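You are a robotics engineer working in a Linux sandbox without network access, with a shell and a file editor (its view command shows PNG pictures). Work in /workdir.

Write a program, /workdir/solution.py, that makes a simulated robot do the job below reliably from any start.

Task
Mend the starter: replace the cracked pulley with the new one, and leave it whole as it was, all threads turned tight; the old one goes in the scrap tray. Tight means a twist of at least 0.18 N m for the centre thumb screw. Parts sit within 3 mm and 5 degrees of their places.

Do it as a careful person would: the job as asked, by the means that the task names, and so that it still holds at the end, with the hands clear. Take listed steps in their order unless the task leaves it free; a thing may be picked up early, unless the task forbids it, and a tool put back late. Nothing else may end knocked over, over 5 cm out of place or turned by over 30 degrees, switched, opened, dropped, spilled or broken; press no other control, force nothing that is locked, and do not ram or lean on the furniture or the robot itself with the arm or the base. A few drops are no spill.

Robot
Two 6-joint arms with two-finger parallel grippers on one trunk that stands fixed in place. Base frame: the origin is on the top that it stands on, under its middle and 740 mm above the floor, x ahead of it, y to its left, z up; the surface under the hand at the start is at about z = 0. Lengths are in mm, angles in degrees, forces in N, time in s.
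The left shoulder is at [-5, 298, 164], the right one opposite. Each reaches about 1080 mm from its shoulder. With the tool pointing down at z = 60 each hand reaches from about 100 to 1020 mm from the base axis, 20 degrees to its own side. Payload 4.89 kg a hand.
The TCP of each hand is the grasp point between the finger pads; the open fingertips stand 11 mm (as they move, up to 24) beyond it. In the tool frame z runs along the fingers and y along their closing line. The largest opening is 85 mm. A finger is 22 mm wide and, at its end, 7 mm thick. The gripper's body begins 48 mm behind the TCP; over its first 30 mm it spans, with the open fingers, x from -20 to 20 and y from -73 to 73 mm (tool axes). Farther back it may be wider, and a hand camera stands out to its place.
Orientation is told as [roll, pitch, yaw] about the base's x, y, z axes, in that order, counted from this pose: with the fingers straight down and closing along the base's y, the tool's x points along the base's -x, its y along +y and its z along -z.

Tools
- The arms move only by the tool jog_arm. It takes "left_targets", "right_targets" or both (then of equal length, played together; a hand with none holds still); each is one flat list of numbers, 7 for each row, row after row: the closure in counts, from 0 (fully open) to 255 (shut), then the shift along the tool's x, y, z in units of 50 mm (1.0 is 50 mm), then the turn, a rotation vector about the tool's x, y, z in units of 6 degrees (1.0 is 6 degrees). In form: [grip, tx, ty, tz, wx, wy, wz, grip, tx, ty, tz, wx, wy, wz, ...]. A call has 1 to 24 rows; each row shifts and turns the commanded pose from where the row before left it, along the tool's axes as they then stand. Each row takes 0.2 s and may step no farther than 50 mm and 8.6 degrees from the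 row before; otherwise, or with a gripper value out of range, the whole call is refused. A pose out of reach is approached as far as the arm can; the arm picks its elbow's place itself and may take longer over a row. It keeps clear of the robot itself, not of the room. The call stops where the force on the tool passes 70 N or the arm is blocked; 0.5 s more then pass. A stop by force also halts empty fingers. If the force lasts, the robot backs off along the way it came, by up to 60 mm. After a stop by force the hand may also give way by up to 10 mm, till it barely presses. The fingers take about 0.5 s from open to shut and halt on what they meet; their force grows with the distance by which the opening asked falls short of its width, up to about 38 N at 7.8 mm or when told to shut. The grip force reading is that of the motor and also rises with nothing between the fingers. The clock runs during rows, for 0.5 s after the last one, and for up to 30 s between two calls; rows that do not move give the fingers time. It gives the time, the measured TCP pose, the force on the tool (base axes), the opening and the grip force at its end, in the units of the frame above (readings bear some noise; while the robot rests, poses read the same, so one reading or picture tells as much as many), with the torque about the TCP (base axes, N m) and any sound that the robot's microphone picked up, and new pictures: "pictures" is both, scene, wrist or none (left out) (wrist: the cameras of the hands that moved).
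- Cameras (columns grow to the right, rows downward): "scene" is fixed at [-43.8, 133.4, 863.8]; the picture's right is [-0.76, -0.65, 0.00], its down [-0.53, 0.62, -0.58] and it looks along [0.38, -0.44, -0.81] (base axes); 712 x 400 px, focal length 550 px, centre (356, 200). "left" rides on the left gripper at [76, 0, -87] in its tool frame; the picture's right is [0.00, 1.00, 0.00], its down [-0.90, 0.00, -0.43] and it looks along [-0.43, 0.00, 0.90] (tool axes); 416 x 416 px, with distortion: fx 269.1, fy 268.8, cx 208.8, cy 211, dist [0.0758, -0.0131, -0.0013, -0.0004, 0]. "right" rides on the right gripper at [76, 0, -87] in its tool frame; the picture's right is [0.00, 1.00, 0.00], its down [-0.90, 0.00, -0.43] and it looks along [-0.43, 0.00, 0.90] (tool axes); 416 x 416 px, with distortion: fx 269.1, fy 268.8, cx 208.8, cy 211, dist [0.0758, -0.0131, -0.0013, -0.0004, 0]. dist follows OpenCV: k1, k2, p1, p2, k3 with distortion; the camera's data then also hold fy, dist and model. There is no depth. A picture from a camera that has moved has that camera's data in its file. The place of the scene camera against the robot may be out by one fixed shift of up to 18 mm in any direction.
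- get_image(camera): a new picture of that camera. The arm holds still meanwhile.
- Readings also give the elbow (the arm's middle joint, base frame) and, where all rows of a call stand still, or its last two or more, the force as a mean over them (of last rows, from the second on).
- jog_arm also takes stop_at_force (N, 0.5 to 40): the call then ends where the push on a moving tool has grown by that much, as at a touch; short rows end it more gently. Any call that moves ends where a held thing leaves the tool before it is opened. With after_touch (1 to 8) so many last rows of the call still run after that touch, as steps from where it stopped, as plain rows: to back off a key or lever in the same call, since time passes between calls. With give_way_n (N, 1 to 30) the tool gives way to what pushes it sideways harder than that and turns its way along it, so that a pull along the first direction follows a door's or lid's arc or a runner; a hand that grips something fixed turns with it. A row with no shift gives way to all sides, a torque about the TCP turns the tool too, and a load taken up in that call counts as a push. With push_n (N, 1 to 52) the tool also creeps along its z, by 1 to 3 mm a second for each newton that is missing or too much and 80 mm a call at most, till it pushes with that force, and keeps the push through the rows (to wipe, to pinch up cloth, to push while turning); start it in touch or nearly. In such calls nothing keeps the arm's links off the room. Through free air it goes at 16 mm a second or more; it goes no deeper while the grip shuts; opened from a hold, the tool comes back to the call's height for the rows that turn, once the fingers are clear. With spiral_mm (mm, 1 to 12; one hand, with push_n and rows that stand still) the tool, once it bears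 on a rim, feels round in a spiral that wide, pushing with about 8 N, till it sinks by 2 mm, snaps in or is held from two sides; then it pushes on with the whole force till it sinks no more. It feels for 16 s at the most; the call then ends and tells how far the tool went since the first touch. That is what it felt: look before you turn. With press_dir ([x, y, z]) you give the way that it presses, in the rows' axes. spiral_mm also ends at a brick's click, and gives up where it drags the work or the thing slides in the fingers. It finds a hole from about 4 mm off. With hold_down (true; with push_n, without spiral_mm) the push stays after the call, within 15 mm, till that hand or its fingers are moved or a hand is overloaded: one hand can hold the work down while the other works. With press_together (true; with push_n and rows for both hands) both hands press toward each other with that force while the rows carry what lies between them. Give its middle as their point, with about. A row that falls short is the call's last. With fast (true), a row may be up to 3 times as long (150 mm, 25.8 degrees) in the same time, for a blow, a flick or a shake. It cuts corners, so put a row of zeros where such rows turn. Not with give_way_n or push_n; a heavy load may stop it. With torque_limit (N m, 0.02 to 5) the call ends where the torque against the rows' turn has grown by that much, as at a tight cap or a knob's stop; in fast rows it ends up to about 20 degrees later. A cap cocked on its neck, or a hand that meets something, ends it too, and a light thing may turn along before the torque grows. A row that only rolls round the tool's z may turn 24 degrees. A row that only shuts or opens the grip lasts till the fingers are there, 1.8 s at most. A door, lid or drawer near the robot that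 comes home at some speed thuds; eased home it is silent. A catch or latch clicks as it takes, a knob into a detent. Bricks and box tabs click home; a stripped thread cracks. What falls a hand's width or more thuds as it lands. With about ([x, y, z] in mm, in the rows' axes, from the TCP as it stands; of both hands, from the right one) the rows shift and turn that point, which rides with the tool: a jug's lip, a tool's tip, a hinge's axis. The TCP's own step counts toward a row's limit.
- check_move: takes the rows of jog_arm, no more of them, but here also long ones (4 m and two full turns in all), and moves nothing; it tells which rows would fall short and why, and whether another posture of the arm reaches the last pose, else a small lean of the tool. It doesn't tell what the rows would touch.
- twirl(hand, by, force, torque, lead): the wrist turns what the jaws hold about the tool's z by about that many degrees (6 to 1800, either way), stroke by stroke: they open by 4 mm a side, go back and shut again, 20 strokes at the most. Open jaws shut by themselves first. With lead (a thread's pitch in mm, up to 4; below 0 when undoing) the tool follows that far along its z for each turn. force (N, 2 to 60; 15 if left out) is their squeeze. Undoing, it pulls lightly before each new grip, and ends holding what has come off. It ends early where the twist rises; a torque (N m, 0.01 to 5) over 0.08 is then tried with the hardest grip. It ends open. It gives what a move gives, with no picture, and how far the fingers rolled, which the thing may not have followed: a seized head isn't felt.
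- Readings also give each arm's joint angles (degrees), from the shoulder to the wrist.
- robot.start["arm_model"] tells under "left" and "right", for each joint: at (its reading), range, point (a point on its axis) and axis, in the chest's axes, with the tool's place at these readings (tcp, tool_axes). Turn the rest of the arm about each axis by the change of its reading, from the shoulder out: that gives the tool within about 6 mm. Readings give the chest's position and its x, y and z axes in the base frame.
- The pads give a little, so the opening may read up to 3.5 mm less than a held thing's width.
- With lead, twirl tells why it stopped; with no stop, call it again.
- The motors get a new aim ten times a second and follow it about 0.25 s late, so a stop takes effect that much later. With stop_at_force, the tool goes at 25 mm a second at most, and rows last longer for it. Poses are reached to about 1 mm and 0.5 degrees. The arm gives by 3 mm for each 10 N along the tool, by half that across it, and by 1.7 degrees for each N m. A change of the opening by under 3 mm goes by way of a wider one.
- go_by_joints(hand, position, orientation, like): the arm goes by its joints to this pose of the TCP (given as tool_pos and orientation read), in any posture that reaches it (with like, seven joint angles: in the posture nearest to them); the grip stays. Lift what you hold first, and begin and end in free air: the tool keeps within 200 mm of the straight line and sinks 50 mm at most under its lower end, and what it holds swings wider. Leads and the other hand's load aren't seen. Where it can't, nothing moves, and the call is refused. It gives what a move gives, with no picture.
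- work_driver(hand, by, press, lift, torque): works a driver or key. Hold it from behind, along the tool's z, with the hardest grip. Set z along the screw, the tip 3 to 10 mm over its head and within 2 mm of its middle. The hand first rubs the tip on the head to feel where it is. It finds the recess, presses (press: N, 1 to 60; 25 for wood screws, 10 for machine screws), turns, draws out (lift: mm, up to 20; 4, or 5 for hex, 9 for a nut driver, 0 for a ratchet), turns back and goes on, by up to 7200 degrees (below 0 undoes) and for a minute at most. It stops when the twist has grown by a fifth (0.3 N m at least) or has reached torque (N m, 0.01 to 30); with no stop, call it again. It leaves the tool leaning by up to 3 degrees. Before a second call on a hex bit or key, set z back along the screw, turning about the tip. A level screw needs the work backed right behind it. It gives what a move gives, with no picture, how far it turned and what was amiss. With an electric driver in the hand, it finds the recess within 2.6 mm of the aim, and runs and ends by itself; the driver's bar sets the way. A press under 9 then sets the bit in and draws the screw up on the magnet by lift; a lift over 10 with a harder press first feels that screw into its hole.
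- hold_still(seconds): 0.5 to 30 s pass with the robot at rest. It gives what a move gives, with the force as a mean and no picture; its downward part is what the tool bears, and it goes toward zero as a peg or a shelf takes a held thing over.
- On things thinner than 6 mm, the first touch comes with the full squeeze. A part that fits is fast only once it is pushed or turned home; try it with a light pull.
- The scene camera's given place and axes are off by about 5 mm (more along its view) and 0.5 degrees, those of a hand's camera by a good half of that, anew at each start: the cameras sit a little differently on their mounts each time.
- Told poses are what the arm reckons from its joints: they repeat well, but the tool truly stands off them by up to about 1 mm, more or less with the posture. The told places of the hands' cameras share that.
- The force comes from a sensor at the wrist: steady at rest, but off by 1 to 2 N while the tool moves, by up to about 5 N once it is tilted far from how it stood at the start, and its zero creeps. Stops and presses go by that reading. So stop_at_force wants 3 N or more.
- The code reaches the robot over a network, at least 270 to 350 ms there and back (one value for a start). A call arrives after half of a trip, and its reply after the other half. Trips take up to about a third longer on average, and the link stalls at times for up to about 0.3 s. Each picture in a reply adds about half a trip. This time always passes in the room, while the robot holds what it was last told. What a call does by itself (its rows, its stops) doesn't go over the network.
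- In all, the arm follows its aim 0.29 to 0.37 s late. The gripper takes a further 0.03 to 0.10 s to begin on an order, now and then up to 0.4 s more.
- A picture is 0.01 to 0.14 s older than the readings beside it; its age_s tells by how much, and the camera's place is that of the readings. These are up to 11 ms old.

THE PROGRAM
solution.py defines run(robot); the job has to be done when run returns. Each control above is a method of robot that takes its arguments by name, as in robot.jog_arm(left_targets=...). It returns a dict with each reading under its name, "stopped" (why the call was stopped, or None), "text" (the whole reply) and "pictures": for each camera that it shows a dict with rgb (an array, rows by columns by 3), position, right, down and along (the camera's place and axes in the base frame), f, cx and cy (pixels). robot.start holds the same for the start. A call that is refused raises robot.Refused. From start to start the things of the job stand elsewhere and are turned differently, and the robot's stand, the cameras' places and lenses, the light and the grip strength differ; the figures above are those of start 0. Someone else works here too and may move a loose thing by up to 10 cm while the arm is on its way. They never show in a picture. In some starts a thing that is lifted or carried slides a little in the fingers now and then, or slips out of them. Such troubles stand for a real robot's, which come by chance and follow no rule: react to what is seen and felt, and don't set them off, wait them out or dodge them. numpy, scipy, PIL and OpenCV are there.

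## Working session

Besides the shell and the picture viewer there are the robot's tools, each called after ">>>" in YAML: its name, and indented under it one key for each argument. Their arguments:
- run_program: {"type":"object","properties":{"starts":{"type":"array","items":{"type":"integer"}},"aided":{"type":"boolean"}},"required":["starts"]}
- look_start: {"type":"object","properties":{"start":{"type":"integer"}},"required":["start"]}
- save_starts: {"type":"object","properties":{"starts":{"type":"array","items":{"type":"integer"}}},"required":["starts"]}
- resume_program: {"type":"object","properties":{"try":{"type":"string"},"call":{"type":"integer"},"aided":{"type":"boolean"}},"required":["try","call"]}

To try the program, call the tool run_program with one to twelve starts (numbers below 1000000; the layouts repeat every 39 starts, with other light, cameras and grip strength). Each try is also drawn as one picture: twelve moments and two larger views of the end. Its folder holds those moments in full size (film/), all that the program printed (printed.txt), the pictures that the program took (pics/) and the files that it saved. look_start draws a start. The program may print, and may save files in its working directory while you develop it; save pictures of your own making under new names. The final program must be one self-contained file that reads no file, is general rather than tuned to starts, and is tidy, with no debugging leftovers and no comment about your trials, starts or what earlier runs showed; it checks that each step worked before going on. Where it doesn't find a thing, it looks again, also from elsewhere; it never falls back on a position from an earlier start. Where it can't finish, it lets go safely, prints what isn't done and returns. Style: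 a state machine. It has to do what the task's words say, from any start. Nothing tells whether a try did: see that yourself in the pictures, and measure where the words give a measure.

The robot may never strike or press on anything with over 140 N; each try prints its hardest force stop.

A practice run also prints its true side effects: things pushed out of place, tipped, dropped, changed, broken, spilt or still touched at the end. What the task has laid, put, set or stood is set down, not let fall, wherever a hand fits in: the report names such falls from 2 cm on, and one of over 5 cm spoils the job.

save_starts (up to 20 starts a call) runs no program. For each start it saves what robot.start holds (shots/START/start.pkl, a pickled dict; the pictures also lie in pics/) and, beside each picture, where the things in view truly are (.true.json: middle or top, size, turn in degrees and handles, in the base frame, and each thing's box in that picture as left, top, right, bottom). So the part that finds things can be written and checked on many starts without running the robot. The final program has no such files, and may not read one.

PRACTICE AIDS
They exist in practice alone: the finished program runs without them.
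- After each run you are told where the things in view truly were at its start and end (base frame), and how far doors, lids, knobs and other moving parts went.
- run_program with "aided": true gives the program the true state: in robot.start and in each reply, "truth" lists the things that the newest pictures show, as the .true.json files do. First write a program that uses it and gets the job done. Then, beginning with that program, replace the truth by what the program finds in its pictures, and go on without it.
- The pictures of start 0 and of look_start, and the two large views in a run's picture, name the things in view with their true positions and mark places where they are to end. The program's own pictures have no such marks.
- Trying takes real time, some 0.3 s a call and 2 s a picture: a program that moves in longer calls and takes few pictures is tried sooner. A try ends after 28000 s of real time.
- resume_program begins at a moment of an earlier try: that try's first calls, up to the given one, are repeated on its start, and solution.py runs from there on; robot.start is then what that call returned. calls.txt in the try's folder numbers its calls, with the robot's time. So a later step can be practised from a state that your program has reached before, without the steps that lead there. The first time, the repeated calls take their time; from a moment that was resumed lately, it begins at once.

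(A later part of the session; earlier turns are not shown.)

```bash
cd /workdir && grep -v 'jog\|chk' runs/018_start3/log.txt | cut -c1-200; ls runs/018_start3 | head -80 | tr '\n' ' '
```

```text
   0.0 STATE clear_the_right_arm
   4.7   end clear_the_right_arm cpu 0.0
   4.7 STATE survey
   8.9   look 1 left [280.6  60.3 330.4   0.2   0.3 -90. ]
  11.8   look 2 left [ 280.1 -119.4  330.     0.1    0.1  -90. ]
  14.6   look 3 left [ 280.1 -299.5  330.3    0.1    0.   -90. ]
  17.6   look 4 left [ 470.5 -259.8  330.1   -0.     0.   -90. ]
  17.6   end survey cpu 3.9
  17.6 STATE calibrate_left
  57.4   look 5 left [ 242.8 -372.1  135.6    0.     0.1   59.8]
  57.4   rec housing True 0.29/0.29 0.53/0.64 0.45/0.64 0.95/0.26 1.00/0.96 [ 215.3 -421.     3. ] 30.0 ERR [ 0.3 -1. ] z0.0 yaw 0.0 tilt 0
  57.4 TROUBLE calibrate_left the pictures of the housing do not agree
  57.4   end calibrate_left cpu 0.5
  57.4 STATE calibrate_left
  60.1   look 6 left [ 215.7 -420.8  105.8    0.1    0.1   59.8]
  60.1   rec housing True 1.00/0.96 1.00/0.96 1.00/0.80 [ 215.1 -421.4    3. ] 30.0 ERR [ 0.1 -1.4] z0.0 yaw -0.0 tilt 0
  64.1   look 7 left [ 270.3 -425.8  135.4   -0.     0.1   -5.7]
  64.1   rec housing True 1.00/0.80 1.00/0.77 [ 214.3 -420.7    3. ] 29.9 ERR [-0.7 -0.7] z0.0 yaw -0.1 tilt 0
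  71.1   look 8 left [ 222.9 -443.7  199.5   -0.    -0.2  -70.4]
  71.1   rec housing True 1.00/0.77 0.99/0.93 [ 214.2 -419.9    3. ] 30.0 ERR [-0.8  0.1] z0.0 yaw 0.0 tilt 0
  77.1   look 9 left [ 197.  -437.1  200.5   -0.2    0.1 -135.7]
  77.1   rec housing True 0.99/0.93 0.99/0.95 [ 215.  -419.4    3. ] 29.9 ERR [0.  0.6] z0.0 yaw -0.1 tilt 0
  80.7   look 10 left [ 215.8 -419.8  104.9   -0.4    0.  -200.4]
  80.7   rec housing True 0.99/0.95 1.00/0.81 [ 215.9 -420.1    3. ] 30.0 ERR [ 0.9 -0.1] z0.0 yaw -0.0 tilt 0
  80.7   cal [0.28, 0.2, 2.16, 0.11, 0.09, -0.07] 1.00/0.81 1.00/0.95 ERR [ 0.  -0.3] z0.0 yaw 0.0 tilt 0
  80.7   end calibrate_left cpu 0.5
  80.7 STATE undo_screw
  84.0   look 11 left [ 215.8 -420.4  126.5    0.2    0.1 -195. ]
  84.0   rec housing True 1.00/0.75 [ 215.2 -420.2    3. ] 30.1 ERR [ 0.2 -0.2] z0.0 yaw 0.1 tilt 0
  84.0   rec thumb screw True  [ 215.2 -420.2   35. ] 30.1 ERR [ 0.2 -0.2] z0.0 yaw 0.0 tilt 0
  88.3   straddle (array([ 215.2, -420.2,   81.5,    0. ,    0. , -194.9]), np.float64(-226.9150705208641), np.float64(-42.915070520864106))
 194.3   hold thumb screw [  0.5   0.  -45.1] yaw 176.3
 198.0   end undo_screw cpu 0.3
 198.0 STATE stow_screw
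 201.3   look 12 left [ 295.1 -231.4   75.5   -0.2    0.1 -146.2]
 201.3   load thumb screw 0.47/0.38 [  0.    0.  -45.1] yaw 176.3 tilt 0.3 ERR [ 1.1 -0.2] z-0.6 yaw 0.0 tilt 0
 201.3   rec screw stand False 0.80/0.07 [ 295.  -231.2    0. ] -90.0 ERR [-0.  -1.2] z0.0 yaw 0.0 tilt 0
 204.0   look 13 left [ 245.3 -265.1  149.1   -0.2    0.1 -146.2]
 204.0   rec screw stand True 1.00/1.00 [ 295.  -230.4    0. ] -90.0 ERR [-0.  -0.4] z0.0 yaw 0.0 tilt 0
 206.8   look 14 left [ 295.7 -231.1   76.2   -0.2    0.1 -146.2]
 206.8   load thumb screw 0.47/0.38 [  0.    0.  -45.1] yaw 176.3 tilt 0.3 ERR [0.7 0.1] z0.1 yaw 0.0 tilt 0
 206.8   rec screw stand False 0.75/0.05 [ 295.  -230.4    0. ] -90.0 ERR [-0.  -0.4] z0.0 yaw 0.0 tilt 0
 209.4   look 15 left [ 245.7 -263.8  149.6   -0.1    0.2 -146.2]
 209.4   rec screw stand True 1.00/1.00 [ 294.9 -230.4    0. ] -89.9 ERR [-0.1 -0.4] z0.0 yaw 0.1 tilt 0
 212.2   look 16 left [ 295.7 -230.3   76.9   -0.2    0.2 -146.1]
 212.2   load thumb screw 0.47/0.38 [  0.    0.  -45.1] yaw 176.3 tilt 0.3 ERR [ 0.8 -0.1] z-0.2 yaw 0.0 tilt 0
 212.2   rec screw stand False 0.80/0.07 [ 294.9 -230.4    0. ] -89.9 ERR [-0.1 -0.4] z0.0 yaw 0.1 tilt 0
 214.9   look 17 left [ 245.8 -264.1  149.6   -0.2    0.1 -146.2]
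 214.9   rec screw stand True 1.00/1.00 [ 295.2 -230.4    0. ] -89.9 ERR [ 0.2 -0.4] z0.0 yaw 0.1 tilt 0
 217.8   look 18 left [ 296.1 -230.4   77.4   -0.2    0.2 -146.1]
 217.8   load thumb screw 0.47/0.38 [  0.    0.  -45.1] yaw 176.3 tilt 0.3 ERR [ 1.2 -0.2] z0.3 yaw 0.0 tilt 0
 217.8   rec screw stand False 0.75/0.05 [ 295.2 -230.4    0. ] -89.9 ERR [ 0.2 -0.4] z0.0 yaw 0.1 tilt 0
 220.4   look 19 left [ 245.8 -263.9  149.9   -0.2    0.2 -146.2]
 220.4   rec screw stand True 1.00/1.00 [ 295.  -230.3    0. ] -89.9 ERR [-0.  -0.3] z0.0 yaw 0.1 tilt 0
 223.2   look 20 left [ 296.1 -230.3   77.3   -0.2    0.2 -146.1]
 223.2   load thumb screw 0.47/0.38 [  0.    0.  -45.1] yaw 176.3 tilt 0.3 ERR [ 1.1 -0.1] z0.2 yaw 0.0 tilt 0
 223.2   rec screw stand False 0.80/0.07 [ 295.  -230.3    0. ] -89.9 ERR [-0.  -0.3] z0.0 yaw 0.1 tilt 0
 225.9   look 21 left [ 245.2 -263.9  149.9   -0.1    0.1 -146.1]
 225.9   rec screw stand True 1.00/1.00 [ 295.  -230.3    0. ] -89.9 ERR [ 0.  -0.3] z0.0 yaw 0.1 tilt 0
 228.7   look 22 left [ 295.7 -230.5   77.1   -0.1    0.1 -146.1]
 228.7   load thumb screw 0.55/0.36 [ -2.4  -0.2 -45.3] yaw 176.3 tilt 0.3 ERR [2.7 1.1] z2.8 yaw 0.0 tilt 1
 228.7   rec screw stand False 0.75/0.05 [ 295.  -230.3    0. ] -89.9 ERR [ 0.  -0.3] z0.0 yaw 0.1 tilt 0
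 231.4   look 23 left [ 245.5 -264.3  150.    -0.     0.1 -146.1]
 231.4   rec screw stand True 1.00/1.00 [ 294.9 -230.5    0. ] -89.9 ERR [-0.1 -0.5] z0.0 yaw 0.1 tilt 0
 231.4 TROUBLE stow_screw the thumb screw does not go into its place
 231.4   end stow_screw cpu 1.0
 231.4 STATE stow_screw
 234.3   look 24 left [ 293.8 -232.5   76.8   -0.2    0.1 -146.1]
 234.3   load thumb screw 0.52/0.36 [ -2.6  -0.2 -45.3] yaw 176.3 tilt 0.3 ERR [2.8 1.3] z3.5 yaw 0.0 tilt 1
 234.3   rec screw stand False 1.00/0.07 [ 294.9 -230.5    0. ] -89.9 ERR [-0.1 -0.5] z0.0 yaw 0.1 tilt 0
 236.9   look 25 left [ 246.1 -264.1  149.4   -0.2    0.1 -146.1]
 236.9   rec screw stand True 1.00/1.00 [ 295.2 -230.4    0. ] -89.9 ERR [ 0.2 -0.4] z0.0 yaw 0.1 tilt 0
 239.7   look 26 left [ 293.9 -232.4   77.1   -0.2    0.1 -146.1]
 239.7   load thumb screw 0.48/0.36 [ -2.6  -0.2 -45.3] yaw 176.3 tilt 0.3 ERR [2.9 1.4] z2.9 yaw 0.0 tilt 1
 239.7   rec screw stand False 0.86/0.10 [ 295.2 -230.4    0. ] -89.9 ERR [ 0.2 -0.4] z0.0 yaw 0.1 tilt 0
 242.4   look 27 left [ 246.1 -263.9  150.3   -0.2    0.1 -146.1]
 242.4   rec screw stand True 1.00/1.00 [ 295.  -230.3    0. ] -89.9 ERR [ 0.  -0.3] z0.0 yaw 0.1 tilt 0
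 245.2   look 28 left [ 293.7 -232.6   77.2   -0.2    0.1 -146.1]
 245.2   load thumb screw 0.48/0.36 [ -2.6  -0.2 -45.3] yaw 176.3 tilt 0.3 ERR [2.7 1.1] z3.0 yaw 0.0 tilt 1
 245.2   rec screw stand False 1.00/0.07 [ 295.  -230.3    0. ] -89.9 ERR [ 0.  -0.3] z0.0 yaw 0.1 tilt 0
 247.9   look 29 left [ 246.1 -263.9  150.    -0.2    0.1 -146.1]
 247.9   rec screw stand True 1.00/1.00 [ 294.9 -230.2    0. ] -89.9 ERR [-0.1 -0.2] z0.0 yaw 0.1 tilt 0
 250.7   look 30 left [ 293.4 -232.    76.7   -0.2    0.1 -146.1]
 250.7   load thumb screw 0.55/0.36 [ -3.9  -0.2 -45.2] yaw 176.3 tilt 0.3 ERR [3.5 2.5] z4.6 yaw 0.0 tilt 1
 250.7   rec screw stand False 0.86/0.10 [ 294.9 -230.2    0. ] -89.9 ERR [-0.1 -0.2] z0.0 yaw 0.1 tilt 0
 253.4   look 31 left [ 245.8 -263.8  149.7   -0.2    0.1 -146.1]
 253.4   rec screw stand True 1.00/1.00 [ 295.  -230.2    0. ] -89.9 ERR [ 0.  -0.2] z0.0 yaw 0.1 tilt 0
 256.2   look 32 left [ 292.  -232.5   77.3   -0.2    0.1 -146.1]
 256.2   load thumb screw 0.52/0.36 [ -3.8  -0.2 -45.2] yaw 176.3 tilt 0.3 ERR [4.  1.9] z5.1 yaw 0.0 tilt 1
 256.2   rec screw stand False 0.88/0.11 [ 295.  -230.2    0. ] -89.9 ERR [ 0.  -0.2] z0.0 yaw 0.1 tilt 0
 258.9   look 33 left [ 245.3 -264.3  149.8   -0.2    0.1 -146.1]
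 258.9   rec screw stand True 1.00/1.00 [ 294.8 -230.5    0. ] -89.9 ERR [-0.2 -0.5] z0.0 yaw 0.1 tilt 0
 261.6   look 34 left [ 292.1 -233.6   77.1   -0.2    0.1 -146.1]
 261.6   load thumb screw 0.48/0.36 [ -3.8  -0.2 -45.2] yaw 176.3 tilt 0.3 ERR [4.1 1.8] z4.9 yaw 0.0 tilt 1
 261.6   rec screw stand False 1.00/0.10 [ 294.8 -230.5    0. ] -89.9 ERR [-0.2 -0.5] z0.0 yaw 0.1 tilt 0
 264.3   look 35 left [ 245.3 -264.3  149.9   -0.2    0.1 -146.1]
 264.3   rec screw stand True 1.00/1.00 [ 295.  -230.3    0. ] -89.9 ERR [-0.  -0.3] z0.0 yaw 0.1 tilt 0
 264.3 TROUBLE stow_screw the thumb screw does not go into its place
 264.3   end stow_screw cpu 0.9
 264.3 STATE stow_screw
 267.1   look 36 left [ 293.  -232.6   76.7   -0.2    0.1 -146.1]
 267.1   load thumb screw 0.48/0.39 [ -3.8  -0.2 -45.2] yaw 176.3 tilt 0.3 ERR [4.  1.8] z4.6 yaw 0.0 tilt 1
 267.1   rec screw stand False 0.83/0.08 [ 295.  -230.3    0. ] -89.9 ERR [-0.  -0.3] z0.0 yaw 0.1 tilt 0
 269.8   look 37 left [ 245.7 -264.1  149.6   -0.2    0.1 -146.1]
 269.8   rec screw stand True 1.00/1.00 [ 294.9 -230.4    0. ] -89.9 ERR [-0.1 -0.4] z0.0 yaw 0.1 tilt 0
 272.5   look 38 left [ 292.6 -232.6   77.    -0.2    0.1 -146.1]
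 272.5   load thumb screw 0.48/0.36 [ -3.8  -0.2 -45.2] yaw 176.3 tilt 0.3 ERR [3.7 1.8] z4.9 yaw 0.0 tilt 1
 272.5   rec screw stand False 0.86/0.10 [ 294.9 -230.4    0. ] -89.9 ERR [-0.1 -0.4] z0.0 yaw 0.1 tilt 0
 275.2   look 39 left [ 245.9 -264.3  149.6   -0.2    0.1 -146.1]
 275.2   rec screw stand True 1.00/1.00 [ 295.  -230.1    0. ] -89.9 ERR [-0.  -0.1] z0.0 yaw 0.1 tilt 0
 278.0   look 40 left [ 292.7 -232.2   76.9   -0.2    0.1 -146.1]
 278.0   load thumb screw 0.52/0.36 [ -3.8  -0.2 -45.2] yaw 176.3 tilt 0.3 ERR [3.7 2.2] z4.7 yaw 0.0 tilt 1
 278.0   rec screw stand False 0.86/0.10 [ 295.  -230.1    0. ] -89.9 ERR [-0.  -0.1] z0.0 yaw 0.1 tilt 0
 280.7   look 41 left [ 245.8 -263.8  149.6   -0.1    0.1 -145.6]
 280.7   rec screw stand True 1.00/1.00 [ 295.1 -230.3    0. ] -89.9 ERR [ 0.1 -0.3] z0.0 yaw 0.1 tilt 0
 283.5   look 42 left [ 293.1 -233.2   77.2   -0.     0.2 -146.1]
 283.5   load thumb screw 0.52/0.36 [ -3.9  -0.2 -45.1] yaw 176.3 tilt 0.3 ERR [4.4 2.3] z5.2 yaw 0.0 tilt 1
 283.5   rec screw stand False 0.86/0.10 [ 295.1 -230.3    0. ] -89.9 ERR [ 0.1 -0.3] z0.0 yaw 0.1 tilt 0
 286.2   look 43 left [ 246.2 -263.9  150.1   -0.     0.2 -146.1]
 286.2   rec screw stand True 1.00/1.00 [ 295.2 -230.2    0. ] -89.9 ERR [ 0.2 -0.2] z0.0 yaw 0.1 tilt 0
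 288.9   look 44 left [ 292.7 -232.6   77.1   -0.2    0.1 -146.1]
 288.9   load thumb screw 0.48/0.39 [ -3.9  -0.2 -45.1] yaw 176.3 tilt 0.3 ERR [3.8 1.9] z5.1 yaw 0.0 tilt 1
 288.9   rec screw stand False 0.86/0.10 [ 295.2 -230.2    0. ] -89.9 ERR [ 0.2 -0.2] z0.0 yaw 0.1 tilt 0
 291.6   look 45 left [ 245.7 -264.2  149.7   -0.2    0.1 -146.1]
 291.6   rec screw stand True 1.00/1.00 [ 294.8 -230.3    0. ] -89.9 ERR [-0.2 -0.3] z0.0 yaw 0.1 tilt 0
 294.3   look 46 left [ 292.3 -232.9   77.    -0.2    0.1 -146.1]
 294.3   load thumb screw 0.48/0.36 [ -3.9  -0.2 -45.1] yaw 176.3 tilt 0.3 ERR [3.4 1.6] z5.0 yaw 0.0 tilt 1
 294.3   rec screw stand False 1.00/0.08 [ 294.8 -230.3    0. ] -89.9 ERR [-0.2 -0.3] z0.0 yaw 0.1 tilt 0
 297.0   look 47 left [ 246.2 -264.4  149.8   -0.2    0.1 -146.1]
 297.0   rec screw stand True 1.00/1.00 [ 295.1 -230.5    0. ] -89.9 ERR [ 0.1 -0.5] z0.0 yaw 0.1 tilt 0
 297.0 TROUBLE stow_screw the thumb screw does not go into its place
 297.0   end stow_screw cpu 0.8
 297.0 STATE stow_screw
 299.8   look 48 left [ 292.9 -233.    76.8   -0.2    0.1 -146.1]
 299.8   load thumb screw 0.48/0.36 [ -3.9  -0.2 -45.1] yaw 176.3 tilt 0.3 ERR [4.  2.5] z4.7 yaw 0.0 tilt 1
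 299.8   rec screw stand False 0.86/0.10 [ 295.1 -230.5    0. ] -89.9 ERR [ 0.1 -0.5] z0.0 yaw 0.1 tilt 0
 302.5   look 49 left [ 245.7 -264.2  149.6   -0.2    0.1 -146.1]
 302.5   rec screw stand True 1.00/1.00 [ 295.  -230.1    0. ] -89.9 ERR [-0.  -0.1] z0.0 yaw 0.1 tilt 0
 305.2   look 50 left [ 292.9 -232.6   76.9   -0.2    0.1 -146.1]
 305.2   load thumb screw 0.48/0.39 [ -3.9  -0.2 -45.1] yaw 176.3 tilt 0.3 ERR [4.  1.9] z4.8 yaw 0.0 tilt 1
 305.2   rec screw stand False 0.86/0.10 [ 295.  -230.1    0. ] -89.9 ERR [-0.  -0.1] z0.0 yaw 0.1 tilt 0
 307.9 TROUBLE stow_screw the thumb screw slipped out of the fingers
 307.9   end stow_screw cpu 0.2
calls.txt film film.png log.txt pics printed.txt room.pkl solution.py v001.pkl v002.pkl v003.pkl v004.pkl v005.pkl v006.pkl v007.pkl v008.pkl v009.pkl v010.pkl v011.pkl v012.pkl v013.pkl v014.pkl v015.pkl v016.pkl v017.pkl v018.pkl v019.pkl v020.pkl v021.pkl v022.pkl v023.pkl v024.pkl v025.pkl v026.pkl v027.pkl v028.pkl v029.pkl v030.pkl v031.pkl v032.pkl v033.pkl v034.pkl v035.pkl v036.pkl v037.pkl v038.pkl v039.pkl v040.pkl v041.pkl v042.pkl v043.pkl v044.pkl v045.pkl v046.pkl v047.pkl v048.pkl v049.pkl v050.pkl 
```

```bash
cd /workdir && awk '$1>=340 && $1<=600' runs/018_start11/log.txt | cut -c1-230 | head -130
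```

```text
 341.9     jog l 4  [313.7, -319.9, 130.8] [0.0, 0.2, 163.8] F [0.2, 0.0, -0.1] Mz -0.01 w 35.5 0.1 
 341.9   end start_screw cpu 0.2
 341.9 STATE tighten_screw
 344.5     jog l 4  [313.7, -320.0, 131.4] [0.0, 0.2, 163.8] F [0.3, 0.1, 0.5] Mz 0.0 w 35.5 0.2 
 344.5   look 35 left [ 314.  -319.3  131.5   -0.1    0.1 -196.2]
 344.5   rec housing True 0.97/0.75 [ 313.2 -319.6    3. ] -91.2 ERR [0.2 0.6] z0.0 yaw -0.2 tilt 0
 344.5   rec thumb screw True  [ 313.2 -319.6   41. ] 28.8 ERR [0.2 0.4] z0.0 yaw 0.0 tilt 0
 346.4     jog l 2  [313.0, -319.3, 116.6] [0.0, 0.2, 163.7] F [0.2, 0.5, 0.3] Mz 0.01 w 35.5 0.1 
 348.8     jog l 7 {'stop_at_force': 7} [313.2, -319.4, 86.4] [-0.3, -0.2, 163.8] F [0.3, -0.1, 0.3] Mz 0.03 w 35.5 0.2 
 348.8   straddle (array([ 313.2, -319.6,   87.5,    0. ,    0. , -196.2]), np.float64(-216.2240394728292), np.float64(87.77596052717081))
 354.2     jog l 15  [313.5, -319.4, 87.3] [0.0, 0.1, 88.0] F [1.7, 0.2, 1.1] Mz 0.01 w 26.0 19.0 
 358.7     jog l 16 {'push_n': 7.0, 'torque_limit': 0.12} [312.8, -319.7, 86.4] [0.0, -0.1, 144.1] F [0.5, 1.6, 6.5] Mz 0.03 w 26.0 18.8 
 364.0     jog l 18  [313.0, -319.5, 86.0] [0.2, 0.0, 88.1] F [0.3, -0.7, 0.9] Mz 0.02 w 25.5 20.2 
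 368.5     jog l 16 {'push_n': 7.0, 'torque_limit': 0.12} [312.5, -319.7, 85.1] [0.1, 0.0, 143.9] F [-1.9, -0.3, 6.3] Mz 0.04 w 25.5 19.0 
 373.7     jog l 18  [312.9, -319.4, 84.9] [0.1, 0.0, 87.8] F [0.8, 0.5, 0.6] Mz 0.0 w 26.0 18.3 
 378.1     jog l 16 {'push_n': 7.0, 'torque_limit': 0.12} [312.6, -319.7, 83.8] [0.1, -0.1, 144.1] F [-1.8, 0.1, 6.4] Mz 0.03 w 26.0 18.8 
 383.4     jog l 18  [313.1, -319.1, 84.4] [0.2, 0.0, 87.6] F [0.2, 0.8, 0.8] Mz 0.02 w 25.5 19.6 
 387.8     jog l 16 {'push_n': 7.0, 'torque_limit': 0.12} [312.3, -319.5, 83.7] [0.2, 0.0, 144.1] F [-1.7, 0.8, 5.9] Mz 0.03 w 25.5 19.1 
 393.1     jog l 18  [313.2, -319.5, 83.5] [0.2, 0.1, 88.0] F [-1.8, 1.1, 1.1] Mz 0.02 w 26.0 19.0 
 397.5     jog l 16 {'push_n': 7.0, 'torque_limit': 0.12} [312.7, -319.6, 82.4] [0.0, 0.0, 144.0] F [-1.0, 2.7, 6.1] Mz 0.03 w 26.0 18.8 
 402.8     jog l 18  [312.8, -319.7, 82.1] [0.0, 0.0, 87.8] F [-0.3, 0.8, 0.5] Mz 0.02 w 25.5 19.5 
 407.2     jog l 16 {'push_n': 7.0, 'torque_limit': 0.12} [312.8, -319.7, 81.2] [0.0, 0.0, 144.0] F [-1.3, 2.2, 8.2] Mz 0.02 w 25.5 19.4 
 412.5     jog l 18  [312.8, -320.0, 80.5] [-0.1, 0.0, 88.0] F [-0.7, 0.6, 0.2] Mz 0.01 w 26.0 19.0 
 418.3     jog l 24 {'push_n': 7.0, 'torque_limit': 0.09} [312.7, -319.5, 80.1] [0.0, -0.2, -63.9] F [-1.0, 1.7, 6.2] Mz 0.02 w 26.0 19.0 
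 424.1     jog l 24 {'push_n': 7.0, 'torque_limit': 0.09} [313.2, -319.8, 79.7] [0.0, -0.1, 143.8] F [-1.5, 2.3, 8.1] Mz 0.03 w 26.0 19.1 
 425.2     jog l 1 {'push_n': 7.0, 'torque_limit': 0.09} [313.2, -319.8, 79.7] [0.0, -0.1, 143.8] F [-0.8, 1.7, 6.0] Mz 0.02 w 26.0 18.3 
 430.5     jog l 18  [313.0, -319.6, 80.6] [0.0, 0.1, 87.8] F [-0.7, 0.7, 0.6] Mz 0.02 w 25.5 18.7 
 433.4     jog l 24 {'push_n': 7.0, 'torque_limit': 0.09} [313.0, -319.6, 80.5] [-0.1, 0.1, 47.8] F [-0.3, -0.2, 0.1] Mz -0.06 w 25.5 18.7 stopped in row 9 (left hand): the torque grew by the amount asked; the commanded pose is no
 436.2     jog l 6  [312.8, -319.5, 83.7] [0.0, 0.1, 88.1] F [-0.3, 1.0, 0.8] Mz 0.01 w 25.5 19.4 
 437.9     jog l 24 {'push_n': 7.0, 'torque_limit': 0.09} [312.8, -319.5, 83.7] [0.0, 0.1, 86.2] F [-0.1, 0.2, 0.3] Mz -0.09 w 25.5 19.4 stopped in row 4 (left hand): the torque grew by the amount asked; the commanded pose is now 
 440.5     jog l 5  [312.7, -319.3, 83.8] [0.0, 0.0, 87.7] F [-0.9, 0.9, 0.7] Mz 0.01 w 25.5 19.0 
 442.1     jog l 24 {'push_n': 7.0, 'torque_limit': 0.09} [312.7, -319.3, 83.8] [0.1, -0.1, 87.0] F [0.0, 0.3, 0.3] Mz -0.07 w 25.5 18.8 stopped in row 4 (left hand): the torque grew by the amount asked; the commanded pose is now 
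 444.5     jog l 5  [312.9, -320.0, 83.8] [0.1, 0.0, 88.3] F [-1.3, 0.5, 0.1] Mz 0.02 w 25.5 19.0 
 446.0     jog l 24 {'push_n': 7.0, 'torque_limit': 0.09} [313.0, -320.0, 83.8] [0.1, 0.0, 87.5] F [-0.3, -0.5, 0.6] Mz -0.09 w 25.5 19.0 stopped in row 4 (left hand): the torque grew by the amount asked; the commanded pose is now
 448.5     jog l 5  [312.8, -319.8, 84.6] [0.1, 0.0, 88.2] F [-0.2, 0.0, 1.9] Mz 0.04 w 25.5 19.7 
 450.1     jog l 24 {'push_n': 7.0, 'torque_limit': 0.09} [312.8, -319.8, 84.6] [0.1, 0.0, 87.4] F [0.6, -0.2, 1.1] Mz -0.09 w 25.5 18.9 stopped in row 4 (left hand): the torque grew by the amount asked; the commanded pose is now 
 452.4     jog l 5  [312.8, -319.8, 84.7] [0.1, 0.0, 88.1] F [-0.2, 0.9, 3.4] Mz 0.02 w 25.5 19.2 
 453.9     jog l 24 {'push_n': 7.0, 'torque_limit': 0.09} [312.7, -319.8, 84.7] [0.1, 0.0, 87.7] F [0.2, 0.1, 1.1] Mz -0.08 w 25.5 19.2 stopped in row 4 (left hand): the torque grew by the amount asked; the commanded pose is now t
 456.5     jog l 5  [312.7, -319.8, 83.6] [0.1, 0.0, 87.8] F [-0.3, 0.7, 0.7] Mz 0.01 w 25.5 19.3 
 458.0     jog l 24 {'push_n': 7.0, 'torque_limit': 0.09} [312.7, -319.8, 83.6] [0.1, 0.1, 87.0] F [0.0, -0.5, 0.5] Mz -0.11 w 25.5 18.7 stopped in row 4 (left hand): the torque grew by the amount asked; the commanded pose is now 
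 460.4     jog l 5  [313.1, -319.1, 83.8] [0.3, 0.1, 88.0] F [-1.8, -0.4, 1.6] Mz 0.0 w 25.5 18.9 
 461.9     jog l 24 {'push_n': 7.0, 'torque_limit': 0.09} [313.0, -319.1, 83.7] [0.2, -0.1, 87.7] F [-0.8, -0.2, 0.4] Mz -0.09 w 25.5 19.2 stopped in row 4 (left hand): the torque grew by the amount asked; the commanded pose is no
 464.3     jog l 5  [312.9, -319.6, 84.3] [0.2, -0.2, 87.9] F [-2.0, 1.3, 1.8] Mz 0.04 w 25.5 18.7 
 465.9     jog l 24 {'push_n': 7.0, 'torque_limit': 0.09} [312.8, -319.6, 84.3] [0.2, 0.1, 86.6] F [-1.0, -0.2, 0.6] Mz -0.09 w 25.5 18.9 stopped in row 4 (left hand): the torque grew by the amount asked; the commanded pose is now
 468.5     jog l 5  [312.7, -319.6, 84.0] [-0.1, -0.2, 87.8] F [-0.6, 0.0, 2.5] Mz 0.02 w 25.5 19.1 
 470.1     jog l 24 {'push_n': 7.0, 'torque_limit': 0.09} [312.6, -319.5, 84.0] [-0.1, -0.2, 87.2] F [0.2, -0.1, 1.2] Mz -0.09 w 25.5 19.0 stopped in row 4 (left hand): the torque grew by the amount asked; the commanded pose is no
 472.5     jog l 5  [312.7, -320.0, 84.0] [-0.1, -0.2, 87.8] F [-1.7, 0.9, 0.6] Mz 0.03 w 25.5 18.2 
 474.0     jog l 24 {'push_n': 7.0, 'torque_limit': 0.09} [313.0, -320.0, 84.0] [0.0, -0.1, 87.4] F [0.3, 0.0, 0.6] Mz -0.08 w 25.5 18.9 stopped in row 4 (left hand): the torque grew by the amount asked; the commanded pose is now 
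 476.6     jog l 5  [312.9, -319.9, 84.0] [0.0, -0.1, 88.1] F [-0.1, 0.3, 1.3] Mz 0.02 w 25.5 19.1 
 478.2     jog l 24 {'push_n': 7.0, 'torque_limit': 0.09} [312.8, -319.9, 84.0] [0.1, -0.1, 87.5] F [0.4, 0.1, 0.6] Mz -0.1 w 25.5 19.5 stopped in row 4 (left hand): the torque grew by the amount asked; the commanded pose is now t
 480.6     jog l 5  [313.1, -319.5, 83.7] [0.1, -0.1, 87.9] F [-2.0, 0.8, 0.5] Mz 0.03 w 25.5 19.3 
 482.2     jog l 24 {'push_n': 7.0, 'torque_limit': 0.09} [313.2, -319.5, 83.7] [0.2, -0.1, 87.3] F [-0.5, -0.2, 0.6] Mz -0.1 w 25.5 18.9 stopped in row 4 (left hand): the torque grew by the amount asked; the commanded pose is now
 484.6     jog l 5  [313.2, -319.4, 84.1] [0.2, -0.1, 87.9] F [0.1, 0.4, 1.7] Mz 0.02 w 25.5 19.2 
 486.2     jog l 24 {'push_n': 7.0, 'torque_limit': 0.09} [313.1, -319.5, 84.1] [0.1, 0.0, 87.2] F [0.5, -1.0, 0.7] Mz -0.11 w 25.5 19.4 stopped in row 4 (left hand): the torque grew by the amount asked; the commanded pose is now 
 488.8     jog l 5  [313.1, -319.4, 84.1] [0.2, -0.1, 87.8] F [-0.2, 0.9, 1.0] Mz 0.01 w 25.5 18.5 
 490.4     jog l 24 {'push_n': 7.0, 'torque_limit': 0.09} [313.0, -319.4, 84.1] [0.2, -0.1, 86.9] F [0.1, 0.3, 0.5] Mz -0.12 w 25.5 19.5 stopped in row 4 (left hand): the torque grew by the amount asked; the commanded pose is now 
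 493.0     jog l 5  [313.0, -319.4, 84.1] [-0.1, 0.3, 88.3] F [-0.5, 0.4, 0.9] Mz 0.02 w 25.5 19.3 
 494.6     jog l 24 {'push_n': 7.0, 'torque_limit': 0.09} [313.0, -319.5, 84.0] [0.0, 0.3, 87.6] F [0.8, 0.3, 0.9] Mz -0.07 w 25.5 18.8 stopped in row 4 (left hand): the torque grew by the amount asked; the commanded pose is now t
 497.0     jog l 5  [312.9, -319.5, 83.9] [0.0, 0.3, 88.2] F [-0.7, 0.2, 0.9] Mz 0.01 w 25.5 18.7 
 498.6     jog l 24 {'push_n': 7.0, 'torque_limit': 0.09} [312.9, -319.5, 83.9] [0.1, 0.3, 87.7] F [-0.4, -0.3, 1.2] Mz -0.07 w 25.5 19.0 stopped in row 4 (left hand): the torque grew by the amount asked; the commanded pose is now
 500.9     jog l 5  [312.7, -319.4, 84.1] [-0.2, 0.1, 88.1] F [-1.6, 0.8, 1.8] Mz 0.07 w 25.5 19.3 
 502.5     jog l 24 {'push_n': 7.0, 'torque_limit': 0.09} [312.9, -319.4, 84.1] [-0.1, 0.1, 87.4] F [-0.1, -0.1, 1.0] Mz -0.12 w 25.5 18.7 stopped in row 4 (left hand): the torque grew by the amount asked; the commanded pose is no
 504.9     jog l 5  [312.8, -319.4, 84.1] [-0.1, 0.1, 88.1] F [-0.2, 0.1, 1.0] Mz 0.01 w 25.5 18.5 
 506.5     jog l 24 {'push_n': 7.0, 'torque_limit': 0.09} [312.7, -319.4, 84.1] [0.0, 0.1, 87.6] F [-0.4, -0.4, 0.3] Mz -0.08 w 25.5 18.6 stopped in row 4 (left hand): the torque grew by the amount asked; the commanded pose is now
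 508.8     jog l 5  [313.0, -319.9, 83.9] [0.0, 0.1, 87.9] F [-1.5, 0.8, -0.1] Mz 0.01 w 25.5 18.4 
 510.3     jog l 24 {'push_n': 7.0, 'torque_limit': 0.09} [313.2, -320.0, 83.9] [0.1, 0.1, 87.7] F [-0.1, -0.2, 0.7] Mz -0.12 w 25.5 18.4 stopped in row 4 (left hand): the torque grew by the amount asked; the commanded pose is now
 512.7     jog l 5  [313.1, -320.0, 84.1] [0.1, 0.1, 87.8] F [-0.1, 0.1, 0.8] Mz 0.0 w 25.5 19.1 
 514.2     jog l 24 {'push_n': 7.0, 'torque_limit': 0.09} [313.0, -319.9, 84.1] [0.2, 0.0, 87.6] F [-0.4, 0.1, 0.6] Mz -0.1 w 25.5 19.1 stopped in row 4 (left hand): the torque grew by the amount asked; the commanded pose is now t
 516.5     jog l 5  [312.8, -319.9, 84.2] [0.2, 0.0, 88.1] F [-0.3, 0.0, 1.3] Mz -0.01 w 25.5 19.4 
 518.1     jog l 24 {'push_n': 7.0, 'torque_limit': 0.09} [312.9, -319.7, 84.2] [0.2, 0.1, 87.9] F [0.0, 0.6, 0.8] Mz -0.13 w 25.5 18.7 stopped in row 4 (left hand): the torque grew by the amount asked; the commanded pose is now t
 520.5     jog l 5  [312.9, -319.7, 84.6] [0.1, 0.0, 88.0] F [-0.3, 0.5, 3.1] Mz -0.01 w 25.5 18.8 
 522.0     jog l 24 {'push_n': 7.0, 'torque_limit': 0.09} [312.7, -319.7, 84.6] [0.2, 0.0, 87.3] F [-0.4, -0.1, 0.8] Mz -0.13 w 25.5 18.5 stopped in row 4 (left hand): the torque grew by the amount asked; the commanded pose is now
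 524.3     jog l 5  [313.4, -319.1, 84.3] [0.4, -0.1, 88.4] F [-1.8, 2.2, 0.6] Mz 0.0 w 25.5 19.4 
 525.9     jog l 24 {'push_n': 7.0, 'torque_limit': 0.09} [313.7, -319.5, 84.3] [0.3, 0.1, 88.1] F [0.3, -0.5, 0.4] Mz -0.11 w 25.5 18.8 stopped in row 4 (left hand): the torque grew by the amount asked; the commanded pose is now 
 528.2     jog l 5  [313.4, -319.4, 84.2] [0.0, -0.1, 87.9] F [0.1, 0.8, 2.7] Mz 0.07 w 25.5 19.5 
 529.8     jog l 24 {'push_n': 7.0, 'torque_limit': 0.09} [313.3, -319.4, 84.1] [0.1, -0.1, 87.3] F [0.0, 0.1, 0.7] Mz -0.11 w 25.5 19.2 stopped in row 4 (left hand): the torque grew by the amount asked; the commanded pose is now 
 532.2     jog l 5  [313.3, -319.4, 84.4] [0.0, -0.2, 88.4] F [0.6, -0.1, 1.1] Mz -0.02 w 25.5 18.6 
 533.7     jog l 24 {'push_n': 7.0, 'torque_limit': 0.09} [313.2, -319.4, 84.3] [0.1, -0.2, 87.9] F [-0.3, -0.1, 0.5] Mz -0.12 w 25.5 18.4 stopped in row 4 (left hand): the torque grew by the amount asked; the commanded pose is no
 536.0     jog l 5  [313.1, -319.3, 84.3] [-0.2, 0.2, 88.2] F [0.3, -0.2, 2.6] Mz 0.0 w 25.5 19.7 
 537.6     jog l 24 {'push_n': 7.0, 'torque_limit': 0.09} [313.0, -319.3, 84.2] [0.0, 0.2, 87.7] F [0.2, -0.1, 1.0] Mz -0.13 w 25.5 18.4 stopped in row 4 (left hand): the torque grew by the amount asked; the commanded pose is now 
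 539.9     jog l 5  [312.9, -319.4, 84.5] [0.0, 0.1, 88.1] F [-2.2, 3.2, 2.4] Mz 0.0 w 25.5 18.7 
 541.5     jog l 24 {'push_n': 7.0, 'torque_limit': 0.09} [312.9, -319.5, 84.2] [0.0, 0.0, 87.6] F [-0.1, -0.4, 0.3] Mz -0.14 w 26.0 18.4 stopped in row 4 (left hand): the torque grew by the amount asked; the commanded pose is now
 543.8     jog l 5  [313.0, -319.4, 84.2] [0.0, 0.0, 88.4] F [1.0, 0.8, 1.5] Mz 0.01 w 26.0 18.9 
 545.3     jog l 24 {'push_n': 7.0, 'torque_limit': 0.09} [312.9, -319.3, 84.0] [0.2, -0.1, 87.8] F [-0.1, 0.3, 0.3] Mz -0.15 w 26.0 18.6 stopped in row 4 (left hand): the torque grew by the amount asked; the commanded pose is now
 547.7     jog l 5  [312.9, -319.9, 84.5] [0.0, 0.3, 88.5] F [-1.9, 1.1, 1.6] Mz 0.04 w 26.0 18.9 
 549.2     jog l 24 {'push_n': 7.0, 'torque_limit': 0.09} [313.3, -319.9, 84.2] [-0.2, 0.1, 88.1] F [1.4, 0.4, 0.3] Mz -0.13 w 26.0 18.9 stopped in row 4 (left hand): the torque grew by the amount asked; the commanded pose is now 
 551.6     jog l 5  [312.9, -319.4, 84.2] [0.1, 0.1, 88.1] F [0.8, -0.7, 0.1] Mz -0.08 w 26.0 19.0 
 553.2     jog l 24 {'push_n': 7.0, 'torque_limit': 0.09} [312.7, -319.3, 84.0] [0.1, 0.0, 87.6] F [-0.1, 0.2, 0.1] Mz -0.1 w 26.0 18.7 stopped in row 4 (left hand): the torque grew by the amount asked; the commanded pose is now t
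 555.6     jog l 5  [312.8, -319.9, 85.2] [0.2, 0.0, 88.1] F [-2.0, 0.5, 2.6] Mz -0.04 w 26.0 18.9 
 557.1     jog l 24 {'push_n': 7.0, 'torque_limit': 0.09} [313.1, -319.9, 85.0] [0.3, 0.0, 87.9] F [0.9, 0.5, 0.1] Mz -0.16 w 25.5 19.3 stopped in row 4 (left hand): the torque grew by the amount asked; the commanded pose is now t
 559.5     jog l 5  [312.4, -319.9, 84.1] [0.0, -0.3, 88.0] F [-1.3, 0.7, 1.6] Mz 0.02 w 25.5 19.0 
 561.1     jog l 24 {'push_n': 7.0, 'torque_limit': 0.09} [312.5, -319.9, 84.0] [-0.1, -0.2, 87.3] F [0.0, -0.2, 0.7] Mz -0.08 w 25.5 18.6 stopped in row 4 (left hand): the torque grew by the amount asked; the commanded pose is no
 563.6     jog l 5  [313.2, -319.1, 84.3] [0.0, -0.2, 88.4] F [-0.8, 0.5, 0.2] Mz -0.01 w 25.5 18.8 
 565.2     jog l 24 {'push_n': 7.0, 'torque_limit': 0.09} [313.2, -319.3, 84.0] [0.1, -0.3, 88.2] F [-0.1, -0.4, 0.2] Mz -0.12 w 25.5 19.5 stopped in row 4 (left hand): the torque grew by the amount asked; the commanded pose is no
 568.0     jog l 5  [313.2, -319.4, 84.1] [-0.3, 0.1, 87.7] F [-0.3, 0.4, 0.8] Mz 0.0 w 25.5 19.2 
 569.6     jog l 24 {'push_n': 7.0, 'torque_limit': 0.09} [313.2, -319.5, 84.0] [-0.3, 0.1, 87.4] F [-0.2, -0.6, -0.1] Mz -0.12 w 25.5 19.2 stopped in row 4 (left hand): the torque grew by the amount asked; the commanded pose is n
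 572.0     jog l 5  [313.3, -319.3, 83.8] [0.0, -0.3, 88.0] F [0.0, 1.1, 0.7] Mz 0.01 w 25.5 19.1 
 573.6     jog l 24 {'push_n': 7.0, 'torque_limit': 0.09} [313.1, -319.7, 83.5] [0.1, -0.3, 87.5] F [0.2, -0.4, 0.5] Mz -0.08 w 25.5 17.6 stopped in row 4 (left hand): the torque grew by the amount asked; the commanded pose is now
 576.0     jog l 5  [313.1, -319.7, 83.2] [-0.1, 0.1, 88.2] F [0.0, 0.1, 0.3] Mz 0.01 w 25.5 19.1 
 577.6     jog l 24 {'push_n': 7.0, 'torque_limit': 0.09} [312.8, -320.1, 83.2] [0.0, 0.1, 86.6] F [0.0, -0.2, 0.7] Mz -0.08 w 24.8 17.1 stopped in row 4 (left hand): the torque grew by the amount asked; the commanded pose is now 
 580.1     jog l 5  [313.8, -319.4, 84.0] [0.0, 0.1, 88.1] F [0.3, 0.1, 0.0] Mz 0.04 w 25.2 17.4 
 581.8     jog l 24 {'push_n': 7.0, 'torque_limit': 0.09} [313.5, -319.9, 84.0] [0.1, 0.1, 86.6] F [0.8, -0.8, 0.3] Mz -0.12 w 24.5 15.7 stopped in row 4 (left hand): the torque grew by the amount asked; the commanded pose is now 
 584.5     jog l 5  [313.6, -319.8, 84.0] [0.0, 0.1, 87.6] F [0.9, 0.7, 0.4] Mz -0.01 w 24.5 15.8 
 586.0     jog l 24 {'push_n': 7.0, 'torque_limit': 0.09} [313.0, -320.3, 84.1] [0.1, 0.2, 86.7] F [0.1, -1.2, 0.1] Mz -0.11 w 23.5 12.9 stopped in row 4 (left hand): the torque grew by the amount asked; the commanded pose is now 
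 588.7     jog l 5  [313.6, -319.3, 84.3] [-0.2, -0.2, 88.2] F [0.8, 0.4, 2.8] Mz -0.04 w 24.5 14.9 
 590.5     jog l 24 {'push_n': 7.0, 'torque_limit': 0.09} [312.8, -320.5, 83.9] [0.0, -0.2, 81.1] F [2.4, -0.9, 0.7] Mz 0.0 w 20.8 5.2 stopped in row 5 (left hand): the torque grew by the amount asked; the commanded pose is now th
 593.2     jog l 5  [313.1, -319.7, 83.9] [0.3, 0.2, 87.7] F [2.5, -0.5, 1.2] Mz -0.02 w 20.5 2.9 
 595.0     jog l 3  [312.5, -319.4, 128.9] [0.3, 0.2, 87.6] F [0.4, -0.2, 0.0] Mz 0.01 w 36.0 0.0 
 595.0 TROUBLE tighten_screw the fingers did not close on the screw
 595.0   end tighten_screw cpu 0.6
 595.0 STATE tighten_screw
 597.3     jog l 3  [312.5, -319.4, 128.7] [0.3, 0.2, 88.7] F [0.1, 0.1, 0.1] Mz 0.0 w 36.0 0.0 
 597.3   look 36 left [ 312.7 -319.1  128.8    0.3    0.    88.6]
 597.3   rec housing True 0.12/0.74 1.00/0.52 [ 313.7 -300.6    3. ] -148.5 ERR [-0.   0.6] z0.0 yaw -0.5 tilt 0
 597.3   rec thumb screw True  [ 313.7 -300.6   35. ] -28.5 ERR [-0.3  0.4] z0.0 yaw 0.0 tilt 0
```

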